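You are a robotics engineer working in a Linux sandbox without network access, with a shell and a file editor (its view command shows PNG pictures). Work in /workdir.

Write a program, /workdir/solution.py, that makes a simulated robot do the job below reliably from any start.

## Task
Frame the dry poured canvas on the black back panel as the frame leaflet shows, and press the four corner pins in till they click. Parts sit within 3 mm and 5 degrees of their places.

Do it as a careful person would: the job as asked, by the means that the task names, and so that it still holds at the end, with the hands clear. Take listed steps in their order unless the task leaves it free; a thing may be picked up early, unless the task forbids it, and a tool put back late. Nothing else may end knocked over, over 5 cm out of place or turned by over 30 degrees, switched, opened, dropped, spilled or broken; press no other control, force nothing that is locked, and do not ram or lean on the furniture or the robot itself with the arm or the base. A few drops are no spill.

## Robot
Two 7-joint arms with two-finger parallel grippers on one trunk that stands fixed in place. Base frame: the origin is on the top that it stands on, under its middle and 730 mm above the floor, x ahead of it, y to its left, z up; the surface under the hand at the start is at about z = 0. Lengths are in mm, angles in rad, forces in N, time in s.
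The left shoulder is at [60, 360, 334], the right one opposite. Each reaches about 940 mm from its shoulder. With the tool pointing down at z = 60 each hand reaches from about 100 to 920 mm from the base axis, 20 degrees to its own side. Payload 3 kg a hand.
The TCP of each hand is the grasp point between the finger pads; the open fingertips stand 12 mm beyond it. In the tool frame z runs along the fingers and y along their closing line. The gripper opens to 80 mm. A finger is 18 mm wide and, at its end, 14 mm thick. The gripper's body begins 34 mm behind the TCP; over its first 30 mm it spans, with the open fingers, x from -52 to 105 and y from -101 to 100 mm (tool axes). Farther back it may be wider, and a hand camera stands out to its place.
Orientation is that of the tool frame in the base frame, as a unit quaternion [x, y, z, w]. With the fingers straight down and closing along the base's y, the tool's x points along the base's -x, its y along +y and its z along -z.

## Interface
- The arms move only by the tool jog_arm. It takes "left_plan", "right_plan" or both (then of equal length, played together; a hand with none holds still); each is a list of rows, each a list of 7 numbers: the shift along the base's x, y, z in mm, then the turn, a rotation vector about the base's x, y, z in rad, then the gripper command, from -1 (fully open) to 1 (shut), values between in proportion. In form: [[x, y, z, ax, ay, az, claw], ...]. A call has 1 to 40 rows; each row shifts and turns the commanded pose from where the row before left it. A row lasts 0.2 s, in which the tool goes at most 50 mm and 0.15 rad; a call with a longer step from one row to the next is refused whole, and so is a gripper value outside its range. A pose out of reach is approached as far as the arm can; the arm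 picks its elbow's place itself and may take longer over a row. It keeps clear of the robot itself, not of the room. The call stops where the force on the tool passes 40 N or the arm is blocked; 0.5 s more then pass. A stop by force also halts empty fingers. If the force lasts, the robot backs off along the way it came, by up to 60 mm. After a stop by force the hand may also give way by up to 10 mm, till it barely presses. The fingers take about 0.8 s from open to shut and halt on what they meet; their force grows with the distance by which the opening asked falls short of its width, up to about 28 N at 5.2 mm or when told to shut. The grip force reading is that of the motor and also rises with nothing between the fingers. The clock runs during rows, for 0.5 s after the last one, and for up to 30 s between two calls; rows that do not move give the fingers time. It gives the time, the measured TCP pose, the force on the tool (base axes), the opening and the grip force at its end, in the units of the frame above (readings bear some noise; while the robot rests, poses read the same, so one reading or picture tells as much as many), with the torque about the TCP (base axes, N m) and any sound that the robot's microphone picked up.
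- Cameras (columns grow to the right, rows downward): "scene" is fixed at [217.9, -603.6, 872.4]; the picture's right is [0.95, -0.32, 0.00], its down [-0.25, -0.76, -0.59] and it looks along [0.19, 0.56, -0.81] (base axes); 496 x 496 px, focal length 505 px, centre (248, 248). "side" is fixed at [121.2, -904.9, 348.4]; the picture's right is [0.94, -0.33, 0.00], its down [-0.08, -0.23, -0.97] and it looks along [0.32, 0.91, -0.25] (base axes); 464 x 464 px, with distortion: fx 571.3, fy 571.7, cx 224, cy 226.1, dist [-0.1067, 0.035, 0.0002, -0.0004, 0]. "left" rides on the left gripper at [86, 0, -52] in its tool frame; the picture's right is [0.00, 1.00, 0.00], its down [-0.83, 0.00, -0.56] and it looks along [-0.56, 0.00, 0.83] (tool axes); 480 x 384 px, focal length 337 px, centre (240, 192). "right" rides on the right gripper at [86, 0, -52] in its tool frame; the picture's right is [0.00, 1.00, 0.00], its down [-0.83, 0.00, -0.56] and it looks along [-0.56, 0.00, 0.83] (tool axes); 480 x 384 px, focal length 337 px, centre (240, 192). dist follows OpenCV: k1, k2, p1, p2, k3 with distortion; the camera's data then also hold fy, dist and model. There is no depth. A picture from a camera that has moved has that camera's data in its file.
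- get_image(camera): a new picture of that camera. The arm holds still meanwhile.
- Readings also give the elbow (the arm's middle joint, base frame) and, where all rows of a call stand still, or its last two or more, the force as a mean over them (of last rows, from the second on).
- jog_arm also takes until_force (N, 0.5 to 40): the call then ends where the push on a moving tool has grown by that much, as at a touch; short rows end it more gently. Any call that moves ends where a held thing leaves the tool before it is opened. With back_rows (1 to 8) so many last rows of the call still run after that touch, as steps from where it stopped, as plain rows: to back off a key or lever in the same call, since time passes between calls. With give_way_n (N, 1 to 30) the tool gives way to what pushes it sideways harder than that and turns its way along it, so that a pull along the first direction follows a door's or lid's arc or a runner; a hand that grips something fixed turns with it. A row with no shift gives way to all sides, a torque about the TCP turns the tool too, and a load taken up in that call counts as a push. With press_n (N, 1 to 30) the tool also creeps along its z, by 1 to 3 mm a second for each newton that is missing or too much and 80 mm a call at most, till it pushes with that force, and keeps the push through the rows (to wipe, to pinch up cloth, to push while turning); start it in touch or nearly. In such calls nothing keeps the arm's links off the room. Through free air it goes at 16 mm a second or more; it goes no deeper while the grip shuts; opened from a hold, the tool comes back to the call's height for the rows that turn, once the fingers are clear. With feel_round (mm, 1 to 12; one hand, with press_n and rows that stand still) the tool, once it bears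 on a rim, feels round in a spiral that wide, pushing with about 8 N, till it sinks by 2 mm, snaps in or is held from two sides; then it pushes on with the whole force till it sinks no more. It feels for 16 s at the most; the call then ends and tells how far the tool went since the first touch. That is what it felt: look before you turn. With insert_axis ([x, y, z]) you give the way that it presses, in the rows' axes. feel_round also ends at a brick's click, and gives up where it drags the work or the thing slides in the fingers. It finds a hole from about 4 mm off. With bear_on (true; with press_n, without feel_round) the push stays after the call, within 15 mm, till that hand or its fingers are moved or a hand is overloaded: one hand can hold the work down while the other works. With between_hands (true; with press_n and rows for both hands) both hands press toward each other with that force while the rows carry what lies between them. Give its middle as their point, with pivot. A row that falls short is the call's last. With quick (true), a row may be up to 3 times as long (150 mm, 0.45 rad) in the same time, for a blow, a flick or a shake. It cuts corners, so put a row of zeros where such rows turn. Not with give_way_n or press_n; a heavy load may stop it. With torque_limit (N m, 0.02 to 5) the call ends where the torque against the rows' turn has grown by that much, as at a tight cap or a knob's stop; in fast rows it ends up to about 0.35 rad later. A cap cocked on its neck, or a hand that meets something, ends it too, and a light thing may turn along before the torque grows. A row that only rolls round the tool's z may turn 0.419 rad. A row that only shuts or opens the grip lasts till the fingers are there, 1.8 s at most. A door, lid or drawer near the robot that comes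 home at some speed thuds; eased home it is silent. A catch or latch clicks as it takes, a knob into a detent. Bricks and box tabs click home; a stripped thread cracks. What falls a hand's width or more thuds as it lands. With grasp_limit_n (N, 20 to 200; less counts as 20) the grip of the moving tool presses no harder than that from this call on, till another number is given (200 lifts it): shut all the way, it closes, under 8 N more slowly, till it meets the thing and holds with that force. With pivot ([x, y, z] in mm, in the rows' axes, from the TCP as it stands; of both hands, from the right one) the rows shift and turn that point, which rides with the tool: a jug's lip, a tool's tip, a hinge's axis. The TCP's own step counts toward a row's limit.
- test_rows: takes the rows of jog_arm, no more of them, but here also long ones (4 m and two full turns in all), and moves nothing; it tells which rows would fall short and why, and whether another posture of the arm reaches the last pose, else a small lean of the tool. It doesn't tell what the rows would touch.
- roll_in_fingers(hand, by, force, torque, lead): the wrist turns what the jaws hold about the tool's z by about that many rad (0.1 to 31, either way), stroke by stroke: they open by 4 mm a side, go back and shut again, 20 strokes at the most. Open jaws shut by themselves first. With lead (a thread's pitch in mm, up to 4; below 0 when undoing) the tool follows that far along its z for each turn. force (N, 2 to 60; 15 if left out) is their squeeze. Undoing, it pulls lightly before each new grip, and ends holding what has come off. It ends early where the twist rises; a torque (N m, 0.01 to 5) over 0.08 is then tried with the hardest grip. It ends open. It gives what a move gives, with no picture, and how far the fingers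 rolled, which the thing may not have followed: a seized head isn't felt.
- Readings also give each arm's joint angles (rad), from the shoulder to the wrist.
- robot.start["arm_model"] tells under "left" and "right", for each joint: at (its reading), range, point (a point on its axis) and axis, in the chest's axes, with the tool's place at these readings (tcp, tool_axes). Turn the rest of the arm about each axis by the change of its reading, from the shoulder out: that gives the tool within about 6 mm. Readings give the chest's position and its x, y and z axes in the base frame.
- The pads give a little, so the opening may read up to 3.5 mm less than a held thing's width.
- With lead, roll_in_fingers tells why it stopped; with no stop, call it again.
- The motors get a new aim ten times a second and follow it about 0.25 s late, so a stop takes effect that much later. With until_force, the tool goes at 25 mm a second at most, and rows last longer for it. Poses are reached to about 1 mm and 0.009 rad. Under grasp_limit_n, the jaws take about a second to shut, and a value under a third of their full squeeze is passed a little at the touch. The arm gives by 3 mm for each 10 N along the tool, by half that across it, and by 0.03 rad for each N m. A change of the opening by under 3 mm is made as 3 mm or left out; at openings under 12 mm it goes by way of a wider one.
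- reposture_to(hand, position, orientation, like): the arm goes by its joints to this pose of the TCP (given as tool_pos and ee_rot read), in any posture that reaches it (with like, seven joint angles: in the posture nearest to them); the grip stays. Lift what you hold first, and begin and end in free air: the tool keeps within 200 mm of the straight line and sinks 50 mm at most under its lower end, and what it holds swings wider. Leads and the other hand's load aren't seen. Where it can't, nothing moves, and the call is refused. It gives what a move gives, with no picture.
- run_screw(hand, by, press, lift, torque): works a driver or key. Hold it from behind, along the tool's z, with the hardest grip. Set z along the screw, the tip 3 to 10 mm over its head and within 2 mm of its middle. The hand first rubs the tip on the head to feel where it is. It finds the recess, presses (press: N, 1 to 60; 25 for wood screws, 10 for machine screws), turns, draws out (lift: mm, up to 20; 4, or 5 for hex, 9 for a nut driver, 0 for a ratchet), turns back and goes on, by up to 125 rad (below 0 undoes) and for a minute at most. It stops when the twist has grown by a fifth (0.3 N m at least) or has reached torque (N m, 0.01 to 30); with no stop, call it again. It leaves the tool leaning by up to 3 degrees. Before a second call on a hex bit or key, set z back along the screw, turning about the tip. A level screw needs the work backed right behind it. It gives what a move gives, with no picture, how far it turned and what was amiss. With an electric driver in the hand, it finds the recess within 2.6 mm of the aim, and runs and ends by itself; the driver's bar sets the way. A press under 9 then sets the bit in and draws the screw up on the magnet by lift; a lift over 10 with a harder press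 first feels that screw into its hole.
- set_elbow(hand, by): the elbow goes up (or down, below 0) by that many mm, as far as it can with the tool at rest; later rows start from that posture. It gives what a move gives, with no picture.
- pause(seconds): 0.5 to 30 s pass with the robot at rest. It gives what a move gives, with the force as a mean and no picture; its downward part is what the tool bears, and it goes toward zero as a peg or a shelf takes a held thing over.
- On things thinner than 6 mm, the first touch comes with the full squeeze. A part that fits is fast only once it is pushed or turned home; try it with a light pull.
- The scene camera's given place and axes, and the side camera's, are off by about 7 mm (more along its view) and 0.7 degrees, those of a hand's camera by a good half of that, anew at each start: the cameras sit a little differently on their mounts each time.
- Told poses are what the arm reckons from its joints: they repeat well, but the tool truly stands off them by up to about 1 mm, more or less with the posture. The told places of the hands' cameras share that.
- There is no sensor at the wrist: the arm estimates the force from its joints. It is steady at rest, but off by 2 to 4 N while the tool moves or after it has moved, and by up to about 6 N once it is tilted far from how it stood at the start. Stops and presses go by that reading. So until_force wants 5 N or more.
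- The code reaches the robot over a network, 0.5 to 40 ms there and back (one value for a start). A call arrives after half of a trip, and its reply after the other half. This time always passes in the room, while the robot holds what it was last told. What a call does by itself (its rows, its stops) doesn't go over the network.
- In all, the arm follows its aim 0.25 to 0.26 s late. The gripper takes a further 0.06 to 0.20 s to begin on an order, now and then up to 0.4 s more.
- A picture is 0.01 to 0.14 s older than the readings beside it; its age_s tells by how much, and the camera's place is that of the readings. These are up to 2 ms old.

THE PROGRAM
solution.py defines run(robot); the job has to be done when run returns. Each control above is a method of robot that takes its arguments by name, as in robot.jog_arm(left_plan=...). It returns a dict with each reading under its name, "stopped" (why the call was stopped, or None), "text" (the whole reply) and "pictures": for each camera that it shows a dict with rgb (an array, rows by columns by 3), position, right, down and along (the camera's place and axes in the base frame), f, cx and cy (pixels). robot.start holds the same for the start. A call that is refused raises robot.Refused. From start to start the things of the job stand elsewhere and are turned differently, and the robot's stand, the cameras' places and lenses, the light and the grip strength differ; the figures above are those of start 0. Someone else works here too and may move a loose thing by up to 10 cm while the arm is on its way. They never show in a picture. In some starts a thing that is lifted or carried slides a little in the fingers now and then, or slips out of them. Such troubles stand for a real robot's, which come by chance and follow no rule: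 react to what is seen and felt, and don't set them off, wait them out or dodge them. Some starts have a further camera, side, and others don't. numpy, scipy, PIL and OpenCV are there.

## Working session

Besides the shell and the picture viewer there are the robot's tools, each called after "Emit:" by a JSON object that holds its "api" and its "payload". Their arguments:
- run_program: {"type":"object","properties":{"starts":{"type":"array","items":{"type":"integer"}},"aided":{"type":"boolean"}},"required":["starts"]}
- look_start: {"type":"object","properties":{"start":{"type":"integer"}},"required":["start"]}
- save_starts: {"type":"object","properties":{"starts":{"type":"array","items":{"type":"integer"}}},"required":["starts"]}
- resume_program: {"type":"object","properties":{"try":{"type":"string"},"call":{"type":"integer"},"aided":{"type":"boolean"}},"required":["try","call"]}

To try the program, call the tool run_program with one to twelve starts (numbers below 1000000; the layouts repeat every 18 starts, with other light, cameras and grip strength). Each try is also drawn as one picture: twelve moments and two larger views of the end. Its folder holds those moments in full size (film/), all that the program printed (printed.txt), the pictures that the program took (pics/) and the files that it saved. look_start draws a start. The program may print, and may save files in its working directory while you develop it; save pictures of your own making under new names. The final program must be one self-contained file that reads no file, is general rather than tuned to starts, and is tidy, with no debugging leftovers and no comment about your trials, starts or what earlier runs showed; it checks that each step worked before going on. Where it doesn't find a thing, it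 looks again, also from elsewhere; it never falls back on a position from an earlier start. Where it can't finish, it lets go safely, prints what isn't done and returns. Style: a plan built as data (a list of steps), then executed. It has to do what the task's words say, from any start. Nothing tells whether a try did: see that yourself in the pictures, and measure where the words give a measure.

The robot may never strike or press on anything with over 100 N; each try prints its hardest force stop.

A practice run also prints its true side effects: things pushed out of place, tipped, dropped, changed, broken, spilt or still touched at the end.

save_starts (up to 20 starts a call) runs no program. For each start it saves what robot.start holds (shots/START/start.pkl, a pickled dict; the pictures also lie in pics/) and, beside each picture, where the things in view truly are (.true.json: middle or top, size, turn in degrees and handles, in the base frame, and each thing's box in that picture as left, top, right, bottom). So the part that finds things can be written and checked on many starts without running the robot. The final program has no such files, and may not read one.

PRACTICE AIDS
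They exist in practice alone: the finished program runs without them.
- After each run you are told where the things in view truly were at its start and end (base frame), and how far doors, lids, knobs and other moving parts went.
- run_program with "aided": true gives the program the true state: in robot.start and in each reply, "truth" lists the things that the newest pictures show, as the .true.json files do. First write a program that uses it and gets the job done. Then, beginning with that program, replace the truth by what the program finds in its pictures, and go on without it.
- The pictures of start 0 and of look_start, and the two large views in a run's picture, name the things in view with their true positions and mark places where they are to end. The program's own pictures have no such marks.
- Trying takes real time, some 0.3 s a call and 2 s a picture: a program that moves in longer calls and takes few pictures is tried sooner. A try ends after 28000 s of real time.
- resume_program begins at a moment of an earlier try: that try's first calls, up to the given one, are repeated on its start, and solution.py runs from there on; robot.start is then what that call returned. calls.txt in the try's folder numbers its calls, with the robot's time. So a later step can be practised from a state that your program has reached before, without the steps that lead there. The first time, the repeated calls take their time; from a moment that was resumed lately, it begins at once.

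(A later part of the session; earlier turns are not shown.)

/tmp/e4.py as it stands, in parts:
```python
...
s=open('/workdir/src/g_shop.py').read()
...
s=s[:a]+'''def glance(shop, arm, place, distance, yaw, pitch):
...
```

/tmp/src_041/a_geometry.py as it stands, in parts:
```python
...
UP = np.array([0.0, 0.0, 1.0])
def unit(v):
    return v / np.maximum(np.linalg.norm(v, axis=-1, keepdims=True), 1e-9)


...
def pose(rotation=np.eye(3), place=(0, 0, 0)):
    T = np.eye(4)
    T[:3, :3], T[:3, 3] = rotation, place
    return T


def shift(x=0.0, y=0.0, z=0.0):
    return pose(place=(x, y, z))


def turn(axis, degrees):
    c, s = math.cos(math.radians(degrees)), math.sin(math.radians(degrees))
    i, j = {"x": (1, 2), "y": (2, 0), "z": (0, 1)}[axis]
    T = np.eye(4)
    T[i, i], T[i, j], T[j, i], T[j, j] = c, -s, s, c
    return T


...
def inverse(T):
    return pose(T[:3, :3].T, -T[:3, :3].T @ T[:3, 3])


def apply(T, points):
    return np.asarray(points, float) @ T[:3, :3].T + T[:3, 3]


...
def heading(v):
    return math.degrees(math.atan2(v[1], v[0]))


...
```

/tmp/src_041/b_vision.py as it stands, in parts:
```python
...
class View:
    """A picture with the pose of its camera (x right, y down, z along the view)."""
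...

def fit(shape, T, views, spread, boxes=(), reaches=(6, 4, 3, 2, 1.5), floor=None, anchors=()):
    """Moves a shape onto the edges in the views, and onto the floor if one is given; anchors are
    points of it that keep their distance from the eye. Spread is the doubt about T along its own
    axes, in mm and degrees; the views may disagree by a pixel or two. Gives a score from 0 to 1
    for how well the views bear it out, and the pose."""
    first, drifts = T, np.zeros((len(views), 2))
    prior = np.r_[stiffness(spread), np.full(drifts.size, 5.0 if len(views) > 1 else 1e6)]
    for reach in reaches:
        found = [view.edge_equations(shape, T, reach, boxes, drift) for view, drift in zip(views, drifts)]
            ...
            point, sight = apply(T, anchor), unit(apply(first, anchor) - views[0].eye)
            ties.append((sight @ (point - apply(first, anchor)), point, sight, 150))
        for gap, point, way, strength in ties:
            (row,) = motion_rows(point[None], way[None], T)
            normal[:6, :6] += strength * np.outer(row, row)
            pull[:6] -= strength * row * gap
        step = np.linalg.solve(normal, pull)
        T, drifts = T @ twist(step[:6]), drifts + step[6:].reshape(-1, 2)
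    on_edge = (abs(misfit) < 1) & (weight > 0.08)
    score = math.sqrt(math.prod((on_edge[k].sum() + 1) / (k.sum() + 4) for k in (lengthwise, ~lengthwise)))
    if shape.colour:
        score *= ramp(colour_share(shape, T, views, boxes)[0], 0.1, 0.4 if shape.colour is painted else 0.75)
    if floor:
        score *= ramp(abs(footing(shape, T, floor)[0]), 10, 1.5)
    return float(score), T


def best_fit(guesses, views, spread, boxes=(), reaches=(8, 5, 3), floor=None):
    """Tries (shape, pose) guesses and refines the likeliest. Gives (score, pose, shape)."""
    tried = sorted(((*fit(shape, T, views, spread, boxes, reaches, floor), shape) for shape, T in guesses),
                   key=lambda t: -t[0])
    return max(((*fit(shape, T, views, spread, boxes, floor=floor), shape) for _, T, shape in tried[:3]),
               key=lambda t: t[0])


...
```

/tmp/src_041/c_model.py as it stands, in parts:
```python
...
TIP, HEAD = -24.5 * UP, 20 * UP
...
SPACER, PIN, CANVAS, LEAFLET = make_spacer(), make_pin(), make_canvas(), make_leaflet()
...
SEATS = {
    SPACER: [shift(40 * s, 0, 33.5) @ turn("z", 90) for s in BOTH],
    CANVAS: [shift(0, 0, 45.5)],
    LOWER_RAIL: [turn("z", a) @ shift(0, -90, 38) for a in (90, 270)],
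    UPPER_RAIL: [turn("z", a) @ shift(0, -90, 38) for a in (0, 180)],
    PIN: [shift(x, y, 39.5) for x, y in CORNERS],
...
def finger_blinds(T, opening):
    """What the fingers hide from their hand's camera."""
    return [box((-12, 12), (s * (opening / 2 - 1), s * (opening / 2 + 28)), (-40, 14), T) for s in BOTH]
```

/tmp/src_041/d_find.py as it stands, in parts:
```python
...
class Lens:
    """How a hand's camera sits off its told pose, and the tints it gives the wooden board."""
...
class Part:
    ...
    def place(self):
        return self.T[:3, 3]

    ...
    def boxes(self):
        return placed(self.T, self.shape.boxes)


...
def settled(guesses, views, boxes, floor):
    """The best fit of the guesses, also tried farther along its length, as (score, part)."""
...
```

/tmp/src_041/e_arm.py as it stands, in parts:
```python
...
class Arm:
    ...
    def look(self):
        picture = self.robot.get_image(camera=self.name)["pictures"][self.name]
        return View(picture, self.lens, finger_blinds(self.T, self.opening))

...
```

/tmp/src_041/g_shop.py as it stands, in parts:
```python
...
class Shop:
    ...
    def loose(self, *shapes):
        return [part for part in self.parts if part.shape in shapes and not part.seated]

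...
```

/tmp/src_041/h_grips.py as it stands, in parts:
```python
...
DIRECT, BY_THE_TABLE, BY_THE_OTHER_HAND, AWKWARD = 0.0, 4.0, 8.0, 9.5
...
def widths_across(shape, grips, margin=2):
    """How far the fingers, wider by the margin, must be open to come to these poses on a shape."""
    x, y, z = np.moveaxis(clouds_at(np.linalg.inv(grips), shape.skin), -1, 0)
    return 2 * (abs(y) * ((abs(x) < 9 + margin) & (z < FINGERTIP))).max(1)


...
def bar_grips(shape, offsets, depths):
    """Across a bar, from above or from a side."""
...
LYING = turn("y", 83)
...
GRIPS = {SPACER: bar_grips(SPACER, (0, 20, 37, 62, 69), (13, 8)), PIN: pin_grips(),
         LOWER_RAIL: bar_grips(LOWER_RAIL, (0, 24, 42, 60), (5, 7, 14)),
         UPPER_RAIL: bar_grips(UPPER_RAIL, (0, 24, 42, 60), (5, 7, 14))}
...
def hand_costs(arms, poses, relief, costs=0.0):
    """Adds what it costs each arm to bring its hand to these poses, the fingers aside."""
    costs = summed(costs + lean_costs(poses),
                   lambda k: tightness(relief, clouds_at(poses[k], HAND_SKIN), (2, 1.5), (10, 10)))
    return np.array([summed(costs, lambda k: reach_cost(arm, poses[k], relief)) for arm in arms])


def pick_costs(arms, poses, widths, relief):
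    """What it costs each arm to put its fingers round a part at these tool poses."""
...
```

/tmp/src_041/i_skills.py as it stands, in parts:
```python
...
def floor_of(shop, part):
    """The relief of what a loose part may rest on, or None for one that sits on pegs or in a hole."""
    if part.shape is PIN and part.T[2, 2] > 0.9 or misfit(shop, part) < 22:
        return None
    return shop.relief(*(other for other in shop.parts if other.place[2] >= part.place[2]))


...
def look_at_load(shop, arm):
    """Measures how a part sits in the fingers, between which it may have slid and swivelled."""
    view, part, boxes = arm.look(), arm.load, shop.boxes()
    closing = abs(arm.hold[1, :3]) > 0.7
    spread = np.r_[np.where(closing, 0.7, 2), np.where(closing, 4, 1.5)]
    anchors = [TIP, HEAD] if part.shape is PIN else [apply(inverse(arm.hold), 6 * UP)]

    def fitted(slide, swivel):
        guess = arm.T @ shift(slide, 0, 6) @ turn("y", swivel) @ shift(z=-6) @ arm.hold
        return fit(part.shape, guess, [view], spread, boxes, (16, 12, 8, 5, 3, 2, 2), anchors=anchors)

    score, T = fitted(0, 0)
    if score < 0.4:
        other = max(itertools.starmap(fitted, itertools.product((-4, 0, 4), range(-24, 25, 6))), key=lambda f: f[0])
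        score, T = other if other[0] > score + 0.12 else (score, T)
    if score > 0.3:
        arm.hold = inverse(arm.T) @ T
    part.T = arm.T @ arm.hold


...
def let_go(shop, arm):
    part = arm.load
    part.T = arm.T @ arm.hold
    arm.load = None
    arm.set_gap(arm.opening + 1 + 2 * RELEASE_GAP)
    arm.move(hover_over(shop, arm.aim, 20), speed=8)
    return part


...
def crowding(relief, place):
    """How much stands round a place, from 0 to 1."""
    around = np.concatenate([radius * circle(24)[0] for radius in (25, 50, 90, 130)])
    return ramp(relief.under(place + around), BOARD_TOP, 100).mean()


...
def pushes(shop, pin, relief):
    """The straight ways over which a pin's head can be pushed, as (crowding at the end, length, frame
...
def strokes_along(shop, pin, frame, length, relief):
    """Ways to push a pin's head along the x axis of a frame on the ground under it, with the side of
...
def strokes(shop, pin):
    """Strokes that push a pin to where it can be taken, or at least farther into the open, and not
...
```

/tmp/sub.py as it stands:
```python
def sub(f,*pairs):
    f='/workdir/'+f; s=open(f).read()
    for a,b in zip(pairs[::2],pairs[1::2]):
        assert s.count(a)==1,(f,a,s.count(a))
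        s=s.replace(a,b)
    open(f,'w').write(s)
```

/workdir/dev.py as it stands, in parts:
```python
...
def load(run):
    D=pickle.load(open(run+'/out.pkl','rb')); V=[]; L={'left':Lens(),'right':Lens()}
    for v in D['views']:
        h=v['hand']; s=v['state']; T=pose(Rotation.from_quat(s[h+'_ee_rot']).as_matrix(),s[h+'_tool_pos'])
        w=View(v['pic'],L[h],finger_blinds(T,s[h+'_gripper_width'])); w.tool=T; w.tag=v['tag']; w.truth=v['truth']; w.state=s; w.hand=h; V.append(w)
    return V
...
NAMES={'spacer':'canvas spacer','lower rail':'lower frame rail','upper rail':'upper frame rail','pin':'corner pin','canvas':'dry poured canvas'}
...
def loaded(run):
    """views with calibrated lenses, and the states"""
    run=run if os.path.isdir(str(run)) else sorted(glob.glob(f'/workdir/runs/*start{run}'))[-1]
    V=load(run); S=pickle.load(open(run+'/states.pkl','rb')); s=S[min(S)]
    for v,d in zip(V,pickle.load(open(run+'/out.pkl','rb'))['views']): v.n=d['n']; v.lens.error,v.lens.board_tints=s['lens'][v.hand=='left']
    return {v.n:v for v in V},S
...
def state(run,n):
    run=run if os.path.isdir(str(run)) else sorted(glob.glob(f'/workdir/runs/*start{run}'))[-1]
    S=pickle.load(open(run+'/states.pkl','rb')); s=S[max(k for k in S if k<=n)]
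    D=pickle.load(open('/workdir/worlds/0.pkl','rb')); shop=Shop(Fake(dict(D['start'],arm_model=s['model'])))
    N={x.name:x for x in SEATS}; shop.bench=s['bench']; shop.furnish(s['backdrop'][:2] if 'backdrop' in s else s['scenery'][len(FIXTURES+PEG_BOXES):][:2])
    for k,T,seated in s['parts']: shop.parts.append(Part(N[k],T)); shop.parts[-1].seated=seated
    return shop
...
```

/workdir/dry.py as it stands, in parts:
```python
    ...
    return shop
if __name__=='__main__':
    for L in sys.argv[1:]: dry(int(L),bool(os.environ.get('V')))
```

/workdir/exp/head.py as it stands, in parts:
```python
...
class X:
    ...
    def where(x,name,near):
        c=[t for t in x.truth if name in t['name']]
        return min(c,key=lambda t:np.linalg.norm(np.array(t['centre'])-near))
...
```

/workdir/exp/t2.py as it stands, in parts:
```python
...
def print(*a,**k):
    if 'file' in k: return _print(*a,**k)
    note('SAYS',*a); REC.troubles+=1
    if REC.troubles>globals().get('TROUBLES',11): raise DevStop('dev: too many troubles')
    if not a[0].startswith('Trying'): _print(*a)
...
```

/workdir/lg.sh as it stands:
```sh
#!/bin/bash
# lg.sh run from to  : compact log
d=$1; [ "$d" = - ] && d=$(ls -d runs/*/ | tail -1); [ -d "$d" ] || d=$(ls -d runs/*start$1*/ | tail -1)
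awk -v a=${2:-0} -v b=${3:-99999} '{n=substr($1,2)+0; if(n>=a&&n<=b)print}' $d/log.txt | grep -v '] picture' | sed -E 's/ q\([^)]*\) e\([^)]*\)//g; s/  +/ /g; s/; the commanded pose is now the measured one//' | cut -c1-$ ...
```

View /workdir/v/a.png

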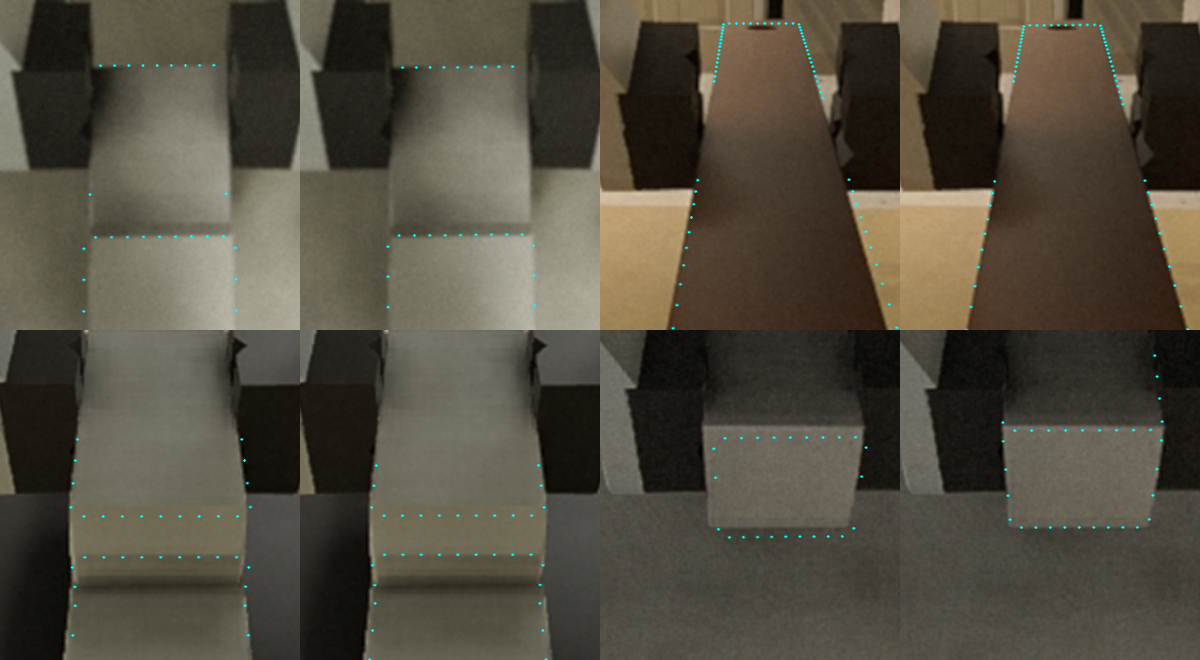

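```bash
cd /workdir && du -sh runs; ls runs | wc -l; cat > /tmp/mkloads.py <<'E'
from dev import *
cases=[]
for d in sorted(glob.glob('runs/0[34]*_start*')):
    if not os.path.exists(d+'/out.pkl') or not os.path.exists(d+'/states.pkl'): continue
    D=pickle.load(open(d+'/out.pkl','rb'))
    if not D.get('loads'): continue
    S=pickle.load(open(d+'/states.pkl','rb')); s=S[min(S)]; by={v['n']:v for v in D['views']}
    for n,name,before,after in D['loads']:
        v=by.get(n)
        if not v or not v['truth']: continue
        tr=[t for t in v['truth'] if t['name']==NAMES[name]]
        if not tr: continue
        t=min(tr,key=lambda t:math.dist(t['centre'],before[:3,3]))
        if math.dist(t['centre'],before[:3,3])>32: continue
        h=v['hand']; st=v['state']
        cases.append(dict(run=d[5:8]+'/'+d.split('start')[1],n=n,name=name,before=before,after=after,truth=t,pic=v['pic'],tag=v['tag'],lens=s['lens'][h=='left'],
            T=pose(Rotation.from_quat(st[h+'_ee_rot']).as_matrix(),st[h+'_tool_pos']),opening=st[h+'_gripper_width']))
pickle.dump(cases,open('/tmp/loads.pkl','wb')); print(len(cases),collections.Counter(c['name'] for c in cases),collections.Counter(c['run'][:3] for c in cases))
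print([c['truth'] for c in cases if c['name']=='pin'][5:40:12])
E
./py /tmp/mkloads.py
```

```text
5.9G	runs
98
633 Counter({'pin': 314, 'lower rail': 125, 'spacer': 118, 'upper rail': 76}) Counter({'040': 184, '037': 170, '036': 160, '042': 97, '039': 12, '038': 10})
[{'name': 'corner pin', 'centre': [444.0, -142.0, 99.0], 'size': [15.0, 15.0, 49.0], 'yaw': -46.0, 'tilt': 0, 'foot_top_z': [75.0, 124.0]}, {'name': 'corner pin', 'centre': [411.0, 174.0, 48.0], 'size': [15.0, 15.0, 49.0], 'yaw': -180.0, 'tilt': 99, 'foot_top_z': [35.0, 60.0]}, {'name': 'corner pin', 'centre': [262.0, -140.0, 99.0], 'size': [15.0, 15.0, 49.0], 'yaw': 90.0, 'tilt': 1, 'foot_top_z': [75.0, 124.0]}]
```

```bash
cd /workdir && cat > /tmp/lb.py <<'E'
from dev import *
import dev
C=pickle.load(open('/tmp/loads.pkl','rb')); SH={s.name:s for s in SEATS}
for c in C:
    L=Lens(); L.error,L.board_tints=c['lens']; c['view']=View(c['pic'],L,finger_blinds(c['T'],c['opening'])); c['shape']=SH[c['name']]; c['hold']=inverse(c['T'])@c['before']
def err(c,T):
    t=c['truth']; e=np.array(t['centre'])-T[:3,3]; tilt=math.degrees(math.acos(np.clip(T[2,2],-1,1)))
    return np.linalg.norm(e),abs(tilt-t['tilt']),e
def report(name,Ts,show=0):
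    out=name.ljust(22)
    for kind in('spacer','rail','pin'):
        E=np.array([err(c,T)[:2] for c,T in zip(C,Ts) if kind in c['name']])
        out+=' | %s med %.1f p90 %.1f >3:%d >5:%d tilt>4:%d'%(kind,np.median(E[:,0]),np.percentile(E[:,0],90),(E[:,0]>3).sum(),(E[:,0]>5).sum(),(E[:,1]>4).sum())
    print(out,flush=True)
    if show:
        for c,T in zip(C,Ts):
            e=err(c,T)
            if e[0]>show: print('  ',c['run'],c['n'],c['name'],c['tag'][-22:],'err',e[2],'tilt %.0f'%e[1],'prior %.1f/%.0f'%err(c,c['before'])[:2],c.get('info',''))
def looked(c,reaches=(16,12,8,5,3,2,2),retry=0.4,gain=0.12,floor=0.3,alt_floor=0.3,pen=0):
    view,shape,hold,aT=c['view'],c['shape'],c['hold'],c['T']
    closing=abs(hold[1,:3])>0.7
    spread=np.r_[np.where(closing,0.7,2),np.where(closing,4,1.5)]
    anchors=[TIP,HEAD] if shape is PIN else [apply(inverse(hold),6*UP)]
    def fitted(slide,swivel):
        guess=aT@shift(slide,0,6)@turn('y',swivel)@shift(z=-6)@hold
        return dev.fit(shape,guess,[view],spread,[],reaches,anchors=anchors)
    score,T=fitted(0,0); c['info']='%.2f'%score
    if score<retry:
        def val(a):
            s,T=fitted(*a); return s-pen*np.linalg.norm(T[:3,3]-c['before'][:3,3]),s,T
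        v,s,T2=max(map(val,itertools.product((-4,0,4),range(-24,25,6))),key=lambda f:f[0]); c['info']+='/%.2f'%s
        if v>score+gain and s>alt_floor: score,T=s,T2
    return T if score>floor else c['before']
if __name__=='__main__':
    report('prior',[c['before'] for c in C]); report('as run',[c['after'] for c in C])
    report('no alternatives',[looked(c,retry=0) for c in C])
    report('prior',[c['before'] for c in C],6)
E
time ./py /tmp/lb.py
```

```text
prior                  | spacer med 1.2 p90 2.8 >3:8 >5:3 tilt>4:6 | rail med 1.1 p90 2.2 >3:7 >5:2 tilt>4:0 | pin med 1.1 p90 2.2 >3:20 >5:11 tilt>4:15
as run                 | spacer med 1.3 p90 2.6 >3:9 >5:3 tilt>4:3 | rail med 1.2 p90 2.2 >3:3 >5:1 tilt>4:0 | pin med 1.1 p90 2.6 >3:27 >5:16 tilt>4:27./py: line 2: 15067 Killed                     PYTHONPATH=/workdir:/tmp:$PYTHONPATH python3 "$@"

real	3m24.834s
user	0m10.881s
sys	1m11.525s
```

```bash
cd /workdir && python3 - <<'E'
s=open('/tmp/lb.py').read()
s=s.replace("c['view']=View(c['pic'],L,finger_blinds(c['T'],c['opening'])); ","c['L']=L; ").replace("view,shape,hold,aT=c['view'],","view,shape,hold,aT=View(c['pic'],c['L'],finger_blinds(c['T'],c['opening'])),")
s=s[:s.index("if __name__")]+'''if __name__=='__main__':
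    Ts=[looked(c,retry=0) for c in C]; report('no alternatives',Ts)
    for c,T in zip(C,Ts):
        p,a,n=err(c,c['before']),err(c,c['after']),err(c,T)
        if max(p[0],a[0],n[0])>4.5 or max(p[1],a[1],n[1])>6: print(c['run'],c['n'],c['name'],c['tag'].split('/')[-3][:9],'prior %.1f/%.0f'%p[:2],'run %.1f/%.0f'%a[:2],'first %.1f/%.0f'%n[:2],c['info'],'w%.1f'%c['opening'],'h(%.0f %.0f %.0f) z%.1f'%(*c['hold'][:3,3],c['hold'][2,2]))
'''
open('/tmp/lb.py','w').write(s)
E
time ./py /tmp/lb.py
```

```text
no alternatives        | spacer med 1.3 p90 2.5 >3:5 >5:2 tilt>4:2 | rail med 1.2 p90 2.0 >3:2 >5:1 tilt>4:0 | pin med 1.1 p90 2.2 >3:18 >5:10 tilt>4:15
036/184 287 pin take prior 4.7/13 run 2.0/10 first 4.7/13 0.35 w4.6 h(2 0 14) z0.4
036/184 307 pin lay_down prior 2.7/10 run 2.3/9 first 2.3/9 0.66 w4.6 h(-5 1 16) z0.7
036/184 527 upper rail seat prior 4.8/1 run 0.4/1 first 0.4/1 0.76 w19.7 h(-36 0 29) z-1.0
036/186 467 pin take prior 1.1/0 run 5.1/5 first 2.2/1 0.31 w13.3 h(18 -0 4) z0.3
036/186 473 pin lay_down prior 4.8/5 run 4.7/4 first 4.7/4 0.37 w13.3 h(21 0 2) z0.4
036/186 641 pin lay_down prior 1.2/0 run 6.3/13 first 1.1/0 0.37 w13.3 h(-20 -0 9) z0.0
037/181 83 spacer take prior 7.4/10 run 1.7/1 first 1.7/1 0.56 w19.2 h(-37 0 12) z-1.0
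037/181 90 spacer seat prior 4.6/6 run 2.3/0 first 2.3/0 0.47 w19.2 h(-36 -0 17) z-1.0
037/181 313 pin take prior 6.3/0 run 5.8/1 first 5.8/1 0.37 w14.6 h(-20 0 9) z0.0
037/181 322 pin lay_down prior 5.9/2 run 6.8/17 first 5.9/2 0.19 w14.6 h(-20 -1 9) z-0.0
037/182 322 pin take prior 0.5/1 run 3.4/11 first 0.5/1 0.13 w13.3 h(-20 0 9) z0.0
037/182 331 pin lay_down prior 3.4/11 run 3.0/11 first 3.0/11 0.41 w13.3 h(-20 1 5) z0.2
037/182 359 pin take prior 7.4/3 run 9.4/26 first 7.4/3 0.17 w14.6 h(-19 0 -5) z0.7
037/182 370 pin lay_down prior 8.7/22 run 8.7/22 first 8.7/22 0.29 w14.6 h(-16 1 -10) z0.9
037/183 91 spacer seat prior 2.4/1 run 3.9/14 first 1.6/0 0.38 w19.4 h(-0 -0 11) z-1.0
037/183 803 pin take prior 0.8/0 run 9.5/25 first 0.9/0 0.34 w13.3 h(-18 0 4) z0.3
037/183 811 pin lay_down prior 8.8/25 run 8.2/24 first 8.2/24 0.63 w13.3 h(-21 0 13) z-0.1
037/190 745 pin seat prior 3.8/11 run 3.8/11 first 3.8/11 0.14 w14.3 h(10 0 22) z-0.6
037/192 157 spacer lay_down prior 1.7/1 run 6.9/3 first 1.6/0 0.37 w19.6 h(-62 0 2) z-1.0
038/181 77 pin take prior 6.4/0 run 6.4/0 first 6.4/0 0.25 w14.6 h(-20 0 9) z0.0
038/181 86 pin set_down prior 7.3/1 run 7.3/1 first 7.3/1 0.29 w14.6 h(-20 -0 9) z0.0
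039/185 24 pin take prior 1.3/0 run 5.0/17 first 1.4/1 0.37 w13.2 h(-20 0 10) z0.0
039/185 32 pin set_down prior 5.2/17 run 4.8/17 first 4.8/17 0.41 w13.2 h(-19 0 15) z-0.3
040/371 435 pin take prior 1.9/0 run 4.5/12 first 1.9/0 0.26 w13.2 h(-12 -0 7) z0.4
040/371 443 pin set_down prior 4.7/12 run 4.4/12 first 4.4/12 0.71 w13.2 h(-15 0 10) z0.2
040/375 813 pin set_down prior 0.8/1 run 4.1/11 first 0.7/1 0.30 w13.3 h(-20 0 9) z0.0
040/377 347 pin take prior 1.0/2 run 7.1/15 first 1.1/2 0.36 w13.4 h(-20 0 9) z0.0
040/377 355 pin set_down prior 7.3/15 run 7.4/15 first 7.4/15 0.40 w13.4 h(-22 1 15) z-0.2
042/379 127 spacer take prior 7.5/10 run 2.0/0 first 7.5/10 0.30 w19.2 h(-38 0 12) z-1.0
042/379 262 pin take prior 7.3/1 run 7.3/1 first 7.3/1 0.08 w14.4 h(20 -0 9) z0.0
042/383 89 spacer seat prior 0.6/1 run 4.7/2 first 0.6/1 0.25 w19.2 h(-20 0 11) z-1.0
042/383 219 pin take prior 0.8/0 run 6.0/13 first 0.8/0 0.21 w13.3 h(-20 0 10) z0.0
042/383 229 pin set_down prior 5.7/13 run 5.8/13 first 5.8/13 0.61 w13.3 h(-21 0 16) z-0.2
042/383 360 lower rail set_down prior 5.8/3 run 2.7/0 first 2.7/0 0.47 w19.8 h(24 0 43) z-0.8
042/391 236 spacer take prior 0.8/1 run 4.5/1 first 1.9/2 0.31 w19.5 h(60 -0 40) z-0.9
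042/391 545 upper rail seat prior 5.1/0 run 5.1/0 first 5.1/0 0.56 w19.7 h(10 0 23) z-1.0
042/395 194 spacer seat prior 1.4/2 run 29.1/23 first 1.4/2 0.20 w19.6 h(-58 0 19) z-1.0
042/395 196 spacer seat prior 29.5/23 run 29.7/24 first 29.7/24 0.34 w19.6 h(-43 -0 42) z-0.8
real	0m36.203s
user	0m32.565s
sys	0m3.481s
```

```bash
cd /workdir && cat > /tmp/lb2.py <<'E'
from lb import *
import inspect as I
for fl in(0.2,0.0): report('none floor %.1f'%fl,[looked(c,retry=0,floor=fl) for c in C])
report('gain.35',[looked(c,gain=0.35,alt_floor=0.6) for c in C])
src=open('src/b_vision.py').read(); a=src.index('def fit('); b=src.index('def best_fit')
exec(src[a:b].replace("on_edge = (abs(misfit) < 1) & (weight > 0.08)","on_edge = (abs(misfit) < 1.8) & (weight > 0.05)"),dev.__dict__)
R=(16,12,8,5,3,3)
report('loose none',[looked(c,R,retry=0) for c in C])
report('loose gain.25',[looked(c,R,gain=0.25,alt_floor=0.6) for c in C],4.5)
E
time ./py /tmp/lb2.py | cut -c1-200
```

```text
none floor 0.2         | spacer med 1.3 p90 2.5 >3:5 >5:2 tilt>4:2 | rail med 1.2 p90 2.0 >3:2 >5:1 tilt>4:0 | pin med 1.1 p90 2.2 >3:16 >5:10 tilt>4:15
none floor 0.0         | spacer med 1.3 p90 2.5 >3:5 >5:2 tilt>4:2 | rail med 1.2 p90 2.0 >3:2 >5:1 tilt>4:0 | pin med 1.1 p90 2.2 >3:15 >5:10 tilt>4:15
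gain.35                | spacer med 1.3 p90 2.5 >3:5 >5:1 tilt>4:1 | rail med 1.2 p90 2.0 >3:2 >5:1 tilt>4:0 | pin med 1.1 p90 2.2 >3:20 >5:11 tilt>4:18
loose none             | spacer med 1.3 p90 2.6 >3:5 >5:2 tilt>4:2 | rail med 1.2 p90 2.0 >3:2 >5:1 tilt>4:0 | pin med 1.1 p90 2.2 >3:17 >5:10 tilt>4:14
loose gain.25          | spacer med 1.3 p90 2.6 >3:5 >5:2 tilt>4:2 | rail med 1.2 p90 2.0 >3:2 >5:1 tilt>4:0 | pin med 1.1 p90 2.2 >3:18 >5:11 tilt>4:16
   036/184 287 pin k_at_load/look_at_load err [ 0.6  4.2 -1.9] tilt 13 prior 4.7/13 0.41
   036/186 473 pin k_at_load/look_at_load err [-4.7  0.2  0.8] tilt 4 prior 4.8/5 0.61
   037/181 313 pin k_at_load/look_at_load err [4.8 3.1 1. ] tilt 1 prior 6.3/0 0.40/0.42
   037/181 322 pin k_at_load/look_at_load err [3.1 0.2 6. ] tilt 17 prior 5.9/2 0.40/0.68
   037/182 322 pin k_at_load/look_at_load err [-0.3  0.   6.4] tilt 14 prior 0.5/1 0.26/0.67
   037/182 359 pin k_at_load/look_at_load err [ 4.3 -4.7 -1.7] tilt 3 prior 7.4/3 0.44
   037/182 370 pin k_at_load/look_at_load err [-3.2  6.3 -4.2] tilt 21 prior 8.7/22 0.42
   037/183 811 pin k_at_load/look_at_load err [-0.2  2.6  7.8] tilt 24 prior 8.8/25 0.63
   038/181 77 pin k_at_load/look_at_load err [4.3 3.8 0. ] tilt 0 prior 6.4/0 0.34/0.44
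   038/181 86 pin k_at_load/look_at_load err [ 6.6 -1.7  0.8] tilt 1 prior 7.3/1 0.44
   039/185 32 pin k_at_load/look_at_load err [-1.1  0.2  4.7] tilt 17 prior 5.2/17 0.60
   040/377 355 pin k_at_load/look_at_load err [-1.6  3.3  6.4] tilt 15 prior 7.3/15 0.53
   042/379 127 spacer k_at_load/look_at_load err [ 1.8  0.1 -6.2] tilt 7 prior 7.5/10 0.47
   042/379 262 pin k_at_load/look_at_load err [ 6.7  2.8 -0.5] tilt 1 prior 7.3/1 0.12/0.42
   042/383 229 pin k_at_load/look_at_load err [-0.8 -1.8  5.5] tilt 13 prior 5.7/13 0.64
   042/391 545 upper rail k_at_load/look_at_load err [-5.   0.9  0.7] tilt 1 prior 5.1/0 0.73
   042/395 196 spacer k_at_load/look_at_load err [ -0.1 -11.9  27.4] tilt 24 prior 29.5/23 0.37/0.55
real	3m28.057s
user	3m23.330s
sys	0m4.647s
```

```bash
cd /workdir && python3 - <<'E'
import sys; sys.path.insert(0,'/tmp')
from sub import sub
sub('src/i_skills.py','''    view, part, boxes = arm.look(), arm.load, shop.boxes()
''','''    part = arm.load
''','''
    def fitted(slide, swivel):
        guess = arm.T @ shift(slide, 0, 6) @ turn("y", swivel) @ shift(z=-6) @ arm.hold
        return fit(part.shape, guess, [view], spread, boxes, (16, 12, 8, 5, 3, 2, 2), anchors=anchors)

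    score, T = fitted(0, 0)
    if score < 0.4:
        other = max(itertools.starmap(fitted, itertools.product((-4, 0, 4), range(-24, 25, 6))), key=lambda f: f[0])
        score, T = other if other[0] > score + 0.12 else (score, T)
    if score > 0.3:
''','''    score, T = fit(part.shape, arm.T @ arm.hold, [arm.look()], spread, shop.boxes(), (16, 12, 8, 5, 3, 2, 2), anchors=anchors)
    if score > 0.2:
''')
E
G='SAYS|DRAG|NO LAND|PICK|HANDOVER|LAID|sighted (pin|lower)|WAIT|STATE' W=150 ./ev.sh 379 0 370 | grep -v "STATE [sc]"; cat /tmp/s2.py
```

```text
[64] sighted lower rail 0.91 [ 67.5 301. 28.7] up 1.00
[64] sighted lower rail 0.90 [ 65.8 156.2 29.2] up 1.00
[64] sighted pin 0.83 [-157.8 14.1 13.3] up 0.49
[64] sighted pin 0.80 [ 123.3 -136. 17.7] up 0.10
[64] sighted pin 0.76 [ 15.8 -180.7 19.5] up 0.12
[64] sighted pin 0.74 [-173.3 -372.8 5.6] up 0.11
[74] PICK spacer [ -58.8 -279.4 24. ] L1.3(o0/p0 k0 d0.1)
[117] PICK spacer [-153.6 -235.7 22.5] L2.2(o37/p0 k0 d0.0)
[134] NO LANDING
[242] WAIT pin [-158.2 14.1 11.3] R2.6(l39 k0 d0.2)
[251] WAIT None
[252] PICK pin [ 123.4 -135.6 18. ] R6.3(l0 k20 d4.0)
[275] LAID [120.2 250.3 18.8]
[289] sighted pin 0.63 [ 17.3 -181.1 16.8] up 0.12
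[289] WAIT None
[290] PICK pin [ 17.3 -181.1 16.8] L6.3(l0E k0 d4.0)
[320] LAID [ -90.1 -224.8 17.2]
[334] WAIT None
[334] DRAG sweep [-171.7 -373.7 5.1]
[334] DRAG swept False
[334] DRAG no shove
[334] DRAG pin [-171.7 -373.7 5.1] [array([ 13., -15.]), array([18., -9.]), array([ 40., -21.])]
[334] SAYS Trying again: there is no way to take the pin.
[345] WAIT None
[345] DRAG sweep [-171.5 -373.5 5.2]
[345] DRAG swept False
[345] DRAG no shove
[345] DRAG pin [-171.5 -373.5 5.2] [array([18., -9.]), array([ 13., -15.]), array([ 40., -21.])]
[345] SAYS Trying again: there is no way to take the pin.
[358] WAIT None
[358] DRAG sweep [-171.4 -373.7 5. ]
[358] DRAG swept False
[358] DRAG no shove
[358] DRAG pin [-171.4 -373.7 5. ] [array([18., -9.]), array([ 13., -15.]), array([ 40., -21.])]
[358] SAYS Trying again: there is no way to take the pin.
__name__='x'
exec(open('/workdir/dry.py').read())
rng=np.random.default_rng(int(sys.argv[1]))
for L in map(int,sys.argv[2:]):
    SHOP=shop=world(L); shop.robot=R=DryRobot(shop); CUR=None; LOG.clear()
    for a in shop.arms: a.robot=R
    for sh in (SPACER,CANVAS):
        for p,S in zip([p for p in shop.parts if p.shape is sh],SEATS[sh]): p.T=shop.bench@S; p.seated=True
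    pin=min((p for p in shop.parts if p.shape is PIN),key=lambda p:math.dist(p.place[:2],(60,-360)))
    pin.T=shift(*rng.normal(0,1.5,2))@shift(*pin.place)@turn('z',rng.normal(0,3))@shift(*-pin.place)@pin.T
    t=time.time(); st=strokes(shop,pin); _p('L',L,'head',apply(pin.T,HEAD),'tip',apply(pin.T,TIP),len(st),'strokes %.1f s'%(time.time()-t))
    grips, relief = GRIPS[LOWER_RAIL], shop.relief(pin)
    grips = grips.square[(grips.detours == DIRECT) & (grips.square[:, 0, 3] < -35) & (grips.square[:, 2, 3] < 20)]
    widths = widths_across(LOWER_RAIL, grips)
    ends = [(rail, turn("z", a)) for rail in shop.loose(LOWER_RAIL) for a in (0, 180)]
    taking = np.array([pick_costs(shop.arms, rail.T @ spin @ grips, widths, shop.relief(rail)) for rail, spin in ends])
    for c,P,w in st:
        h=np.max([hand_costs(shop.arms, T @ grips, relief) for T in P[[0, len(P) // 2, -1]]], 0)
        if np.isfinite(h.min()): _p('  %.1f'%c,w[:2].round(),apply(P[0],(100,0,-17))[:2].round(),'heading %.0f dip %.0f'%(heading(P[0][:3,0]),math.degrees(math.asin(-P[0][2,0]))),h.min(1),(taking+h).min((0,2)))
```

```bash
cd /workdir && cat > /tmp/s3.py <<'E'
from dev import *
def show(shop,pin,n=8):
    t=time.time(); st=strokes(shop,pin); print('head',apply(pin.T,HEAD),'tip',apply(pin.T,TIP),len(st),'strokes %.1f s'%(time.time()-t))
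    grips, relief = GRIPS[LOWER_RAIL], shop.relief(pin)
    grips = grips.square[(grips.detours == DIRECT) & (grips.square[:, 0, 3] < -35) & (grips.square[:, 2, 3] < 20)]
    widths = widths_across(LOWER_RAIL, grips)
    ends = [(rail, turn("z", a)) for rail in shop.loose(LOWER_RAIL) for a in (0, 180)]
    taking = np.array([pick_costs(shop.arms, rail.T @ spin @ grips, widths, shop.relief(rail)) for rail, spin in ends])
    for c,P,w in st[:n]:
        h=np.max([hand_costs(shop.arms, T @ grips, relief) for T in P[[0, len(P) // 2, -1]]], 0)
        print('  %.1f'%c,w[:2].round(),apply(P[0],(100,0,-17))[:2].round(),'heading %.0f dip %.0f'%(heading(P[0][:3,0]),math.degrees(math.asin(-P[0][2,0]))),h.min(1),(taking+h).min((0,2)))
if __name__=='__main__':
  for run,n in((379,420),('runs/038_start181',999)):
    S=pickle.load(open((run if isinstance(run,str) else sorted(glob.glob(f'runs/*start{run}'))[-1])+'/states.pkl','rb'))
    shop=state(run,n if n<999 else min(S))
    if n==999:
        for p in shop.loose(PIN): print(p.place)
    pin=min((p for p in shop.parts if p.shape is PIN),key=lambda p:math.dist(p.place[:2],(60,-360)))
    show(shop,pin)
E
./py /tmp/s3.py
```

```text
head [ 160.4 -414.6    7.8] tip [ 199.6 -435.1    3. ] 27 strokes 13.1 s
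  13.4 [  0. 160.] [ 147. -452.] heading 180 dip 13 [0.7 inf] [2.4 inf]
  13.7 [ 28. 158.] [ 136. -442.] heading 170 dip 23 [inf inf] [inf inf]
  14.0 [ 38. 103.] [ 129. -429.] heading 160 dip 23 [inf inf] [inf inf]
  14.2 [38. 65.] [ 127. -423.] heading 150 dip 22 [inf inf] [inf inf]
  14.3 [23. 39.] [ 127. -423.] heading 150 dip 22 [inf inf] [inf inf]
  14.3 [26. 70.] [ 129. -429.] heading 160 dip 23 [inf inf] [inf inf]
  14.3 [15. 42.] [ 129. -429.] heading 160 dip 23 [inf inf] [inf inf]
  14.5 [29. 34.] [ 126. -417.] heading 140 dip 22 [inf inf] [inf inf]
[ 179.6 -426.1    5.1]
[ 476.6 -188.4   17.5]
[195.4 -38.7  12.5]
[ 369.2 -233.9   18.3]
head [ 162.1 -416.9    7.4] tip [ 201.2 -437.5    2.4] 25 strokes 14.5 s
  13.3 [ -0. 160.] [ 149. -455.] heading -180 dip 13 [0.6 inf] [2.3 inf]
  13.8 [ 28. 158.] [ 138. -444.] heading 170 dip 25 [inf inf] [inf inf]
  14.0 [ 38. 103.] [ 130. -431.] heading 160 dip 23 [inf inf] [inf inf]
  14.2 [37. 65.] [ 129. -425.] heading 150 dip 23 [inf inf] [inf inf]
  14.3 [22. 39.] [ 129. -425.] heading 150 dip 23 [inf inf] [inf inf]
  14.3 [26. 70.] [ 130. -431.] heading 160 dip 23 [inf inf] [inf inf]
  14.3 [15. 42.] [ 130. -431.] heading 160 dip 23 [inf inf] [inf inf]
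  14.4 [29. 34.] [ 127. -419.] heading 140 dip 22 [inf inf] [inf inf]
```

```bash
cd /workdir && W=330 ./lg.sh 379 331 335 | cut -c1-330; echo; d=runs/038_start181; grep -n "sweep" $d/log.txt | head -14 | cut -c1-250
```

```text
[331] rep free_pins/free_one/inspect/close_views/two_views/pass_to/swing t=484 R0 p(188.1 -488.2 155.0) F(4.9 -2.1 0.9) w80.0 
[332] rep free_pins/free_one/inspect/close_views/two_views/pass_to/swing t=486 R0 p(114.5 -522.0 195.9) F(2.2 -0.2 3.3) w80.0 
[333] jog free_pins/free_one/inspect/close_views/two_views/pass_to t=487 R1 p(114.4 -521.5 195.6) F(3.9 -0.8 2.9) w80.0 
[334] # inspect pin 0.78 [ 0.3 0.1 -1.9 0.6 -0.4 -0.1] true-est [ 1.4 -0.2 0.9] tilt 83 at [-171.7 -373.7 5.1] misfit 301.6
[334] # WAIT None
[334] # DRAG sweep [-171.7 -373.7 5.1]
[334] # DRAG swept False
[334] # DRAG no shove
[334] # DRAG pin [-171.7 -373.7 5.1] [array([ 13., -15.]), array([18., -9.]), array([ 40., -21.])]
[334] # SAYS Trying again: there is no way to take the pin.
[335] test free_pins/free_one/inspect/close_views/two_views/within_reach/reaches/verdict every row is in reach

121:[102] # DRAG sweep [-172.8 -373.2    5. ]
122:[103] test free_pins/free_one/sweep/within_reach/reaches/verdict right hand would fall short: row 1, 2, 3, 4, 5 (row 1: the arm would meet the robot's body; short by 80.0 mm and 0.192 rad; another posture of the arm reaches the last pose)
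123:[104] test free_pins/free_one/sweep/within_reach/reaches/verdict every row is in reach
124:[105] test free_pins/free_one/sweep/within_reach/reaches/verdict every row is in reach
126:[106] test free_pins/free_one/sweep/make_stroke/inspect/close_views/two_views/within_reach/reaches/verdict right hand would fall short: row 1, 2, 3, 4 (row 1: the arm would meet the robot's body; short by 62.0 mm and 0.035 rad; another posture of
127:[107] rep free_pins/free_one/sweep/make_stroke/inspect/close_views/two_views/pass_to/swing  t=457 R0 p(415.2 -400.4 116.1) F(-0.3 0.3 -0.7) w80.0 q(-0.2 0.1 -0.3 2.6 0.9 1.0 0.4) e(173 -398 638) 
128:[108] rep free_pins/free_one/sweep/make_stroke/inspect/close_views/two_views/pass_to/swing  t=459 R0 p(435.5 13.7 147.8) F(0.9 -0.3 -2.2) w80.0 q(0.6 0.3 0.0 2.4 1.6 0.8 0.6) e(192 -270 619) 
129:[109] jog free_pins/free_one/sweep/make_stroke/inspect/close_views/two_views/pass_to  t=460 R1 p(435.1 12.2 147.6) F(0.7 -0.2 -2.3) w80.0 q(0.6 0.3 0.0 2.4 1.6 0.8 0.6) e(192 -270 619) 
130:[110] picture 14 free_pins/free_one/sweep/make_stroke/inspect/close_views/two_views right
131:[111] test free_pins/free_one/sweep/make_stroke/inspect/close_views/two_views/within_reach/reaches/verdict every row is in reach
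132:[112] rep free_pins/free_one/sweep/make_stroke/inspect/close_views/two_views/pass_to/swing  t=462 R0 p(398.0 63.8 149.2) F(2.3 0.5 -1.5) w80.0 q(0.8 0.3 0.0 2.2 0.9 0.8 1.1) e(181 -241 613) 
133:[113] rep free_pins/free_one/sweep/make_stroke/inspect/close_views/two_views/pass_to/swing  t=463 R0 p(392.1 126.8 174.2) F(0.4 -3.0 -2.8) w80.0 q(0.9 0.3 0.0 2.1 0.1 0.7 1.6) e(165 -214 607) 
134:[114] jog free_pins/free_one/sweep/make_stroke/inspect/close_views/two_views/pass_to  t=464 R1 p(392.1 126.7 174.1) F(0.5 -3.0 -2.9) w80.0 q(0.9 0.3 0.0 2.1 0.1 0.7 1.6) e(165 -214 607) 
135:[115] picture 15 free_pins/free_one/sweep/make_stroke/inspect/close_views/two_views right
```

```bash
cd /workdir && cat > /tmp/s4.py <<'E'
from s3 import *
shop=state(379,420)
pins=shop.loose(PIN); pin=min(pins,key=lambda p:math.dist(p.place[:2],(60,-360)))
pin.T=shift(*apply(shop.bench,(-171.7,-373.7,5.1))-pin.place)@pin.T
show(shop,pin,3)
for p in pins:
    l=apply(inverse(shop.bench),p.place)
    if abs(l[1]+181)<5: p.T=shop.bench@shift(-90.1,-224.8,17.2)@turn('z',-158+180)@LYING
    if abs(l[1]+136)<5: p.T=shop.bench@shift(120,250,17.2)@turn('z',-158+180)@LYING
show(shop,pin,4)
E
./py /tmp/s4.py
```

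```text
head [ 162.  -415.5    7.2] tip [ 201.2 -436.1    2.5] 21 strokes 10.3 s
  13.3 [  0. 160.] [ 149. -453.] heading 180 dip 13 [0.6 inf] [2.4 inf]
  13.7 [ 28. 158.] [ 138. -443.] heading 170 dip 24 [inf inf] [inf inf]
  14.0 [ 38. 103.] [ 130. -430.] heading 160 dip 23 [inf inf] [inf inf]
head [ 162.  -415.5    7.2] tip [ 201.2 -436.1    2.5] 21 strokes 10.5 s
  13.6 [  0. 160.] [ 149. -453.] heading 180 dip 13 [0.6 inf] [2.4 inf]
  13.7 [ 28. 158.] [ 138. -443.] heading 170 dip 24 [inf inf] [inf inf]
  14.1 [ 38. 103.] [ 130. -430.] heading 160 dip 23 [inf inf] [inf inf]
  14.2 [38. 65.] [ 128. -423.] heading 150 dip 23 [inf inf] [inf inf]
```

```bash
cd /workdir && cat > /tmp/s4.py <<'E'
from s3 import *
shop=state(379,420)
pins=shop.loose(PIN); pin=min(pins,key=lambda p:math.dist(p.place[:2],(60,-360)))
V,S=loaded(379); ns=[n for n in V if n<=334][-2:]
for p in pins:
    l=apply(inverse(shop.bench),p.place)
    if abs(l[1]+181)<5: p.T=shop.bench@shift(-90.1,-224.8,17.2)@turn('z',-158+180)@LYING
    if abs(l[1]+136)<5: p.T=shop.bench@shift(120,250,17.2)@turn('z',-158+180)@LYING
sc,part=settled([(PIN,pin.T)],[V[n] for n in ns],shop.scenery+shop.boxes(pin),floor_of(shop,pin)); pin.T=part.T
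print(ns,sc,apply(inverse(shop.bench),pin.place))
show(shop,pin,3)
relief=shop.relief(pin); inwards=unit(shop.bench[:3,3]-pin.place)
print('now',crowding(relief, apply(pin.T, HEAD)))
for crowded,length,frame in pushes(shop,pin,relief):
    if frame[:3,0]@inwards>0: print('%.3f'%crowded,length,round(heading(frame[:3,0])),len(list(strokes_along(shop,pin,frame,length,relief))),end=' | ')
E
./py /tmp/s4.py
```

```text
[329, 334] 0.7765886218844887 [-171.7 -373.7    5.1]
head [ 162.1 -415.4    7.4] tip [ 201.1 -436.3    2.4] 21 strokes 11.0 s
  13.6 [  0. 160.] [ 149. -454.] heading 180 dip 13 [0.6 inf] [2.3 inf]
  13.7 [ 28. 158.] [ 138. -443.] heading 170 dip 25 [inf inf] [inf inf]
  14.1 [ 38. 103.] [ 130. -430.] heading 160 dip 23 [inf inf] [inf inf]
now 0.109375
0.002 220 90 0 | 0.022 220 100 0 | 0.027 160 80 2 | 0.059 110 70 2 | 0.064 160 90 1 | 0.065 220 110 0 | 0.077 75 60 3 | 0.083 75 80 2 | 0.084 75 70 3 | 0.085 45 40 2 | 0.085 160 100 0 | 0.087 45 60 3 | 0.087 45 70 3 | 0.089 110 80 2 | 0.094 45 50 3 | 0.106 110 90 1 | 0.131 45 80 2 | 0.136 75 90 1 | 0.141 45 90 2 | 0.149 75 100 0 | 0.151 160 110 0 | 0.159 110 100 0 | 0.168 45 100 1 | 0.200 45 110 0 | 0.241 45 120 0 | 0.242 75 110 0 | 0.250 110 110 0 | 0.276 45 130 0 | 
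```

```bash
cd /workdir && cat > /tmp/s4.py <<'E'
from s3 import *
shop=state(379,420)
pins=shop.loose(PIN); pin=min(pins,key=lambda p:math.dist(p.place[:2],(60,-360)))
D=pickle.load(open('runs/042_start379/out.pkl','rb')); laid=[a for n,name,b,a in D['loads'] if name=='pin']; print([ (apply(T,HEAD),apply(T,TIP)) for T in laid[1::2]])
for p in pins:
    l=apply(inverse(shop.bench),p.place)
    if abs(l[1]+181)<5: p.T=shift(z=17.2-laid[3][2,3])@laid[3]
    if abs(l[1]+136)<5: p.T=shift(z=17.2-laid[1][2,3])@laid[1]
show(shop,pin,3)
P=[s for s in strokes(shop,pin) if s[2][0]<1][0][1]
G=GRIPS[LOWER_RAIL]; relief=shop.relief(pin)
rows=bar_grips(LOWER_RAIL,(42,60,70,88),(7,14))
g=rows.square[(rows.detours==DIRECT)&(rows.square[:,0,3]<-35)]
print(len(g))
for c,P,w in strokes(shop,pin)[:12]:
    h=np.max([hand_costs(shop.arms, T @ g, relief) for T in P[[0, len(P) // 2, -1]]], 0)
    k=h[0].argmin(); print(w[:2].round(),'dip %.0f'%math.degrees(math.asin(-P[0][2,0])),h.min(1),np.isfinite(h[0]).sum(),g[k][:3,3],'lean %.0f'%math.degrees(math.asin(g[k][0,2])),'camx %.1f'%g[k][0,0])
E
./py /tmp/s4.py
```

```text
[(array([472.4, 218.4,  41.5]), array([471.4, 174.3,  35.6])), (array([ 275. , -290.9,   40.5]), array([ 244.1, -259.4,   35.2]))]
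head [ 160.4 -414.6    7.8] tip [ 199.6 -435.1    3. ] 24 strokes 9.0 s
  13.7 [  0. 160.] [ 147. -452.] heading 180 dip 14 [0.8 inf] [inf inf]
  13.7 [ 28. 158.] [ 136. -442.] heading 170 dip 23 [inf inf] [inf inf]
  14.0 [ 38. 103.] [ 129. -429.] heading 160 dip 23 [inf inf] [inf inf]
105
[  0. 160.] dip 14 [0.2 inf] 6 [-93.8   0.   18. ] lean 40 camx 0.8
[ 28. 158.] dip 23 [inf inf] 0 [-89.9   0.   24.7] lean 25 camx -0.9
[ 38. 103.] dip 23 [inf inf] 0 [-89.9   0.   24.7] lean 25 camx -0.9
[38. 65.] dip 22 [inf inf] 0 [-89.9   0.   24.7] lean 25 camx -0.9
[26. 70.] dip 23 [inf inf] 0 [-89.9   0.   24.7] lean 25 camx -0.9
[23. 39.] dip 22 [inf inf] 0 [-89.9   0.   24.7] lean 25 camx -0.9
[15. 42.] dip 23 [inf inf] 0 [-89.9   0.   24.7] lean 25 camx -0.9
[ 28. 158.] dip 25 [inf inf] 0 [-89.9   0.   24.7] lean 25 camx -0.9
[ 38. 103.] dip 24 [inf inf] 0 [-89.9   0.   24.7] lean 25 camx -0.9
[38. 65.] dip 23 [inf inf] 0 [-89.9   0.   24.7] lean 25 camx -0.9
[13. 74.] dip 23 [inf inf] 0 [-89.9   0.   24.7] lean 25 camx -0.9
[26. 70.] dip 24 [inf inf] 0 [-89.9   0.   24.7] lean 25 camx -0.9
```

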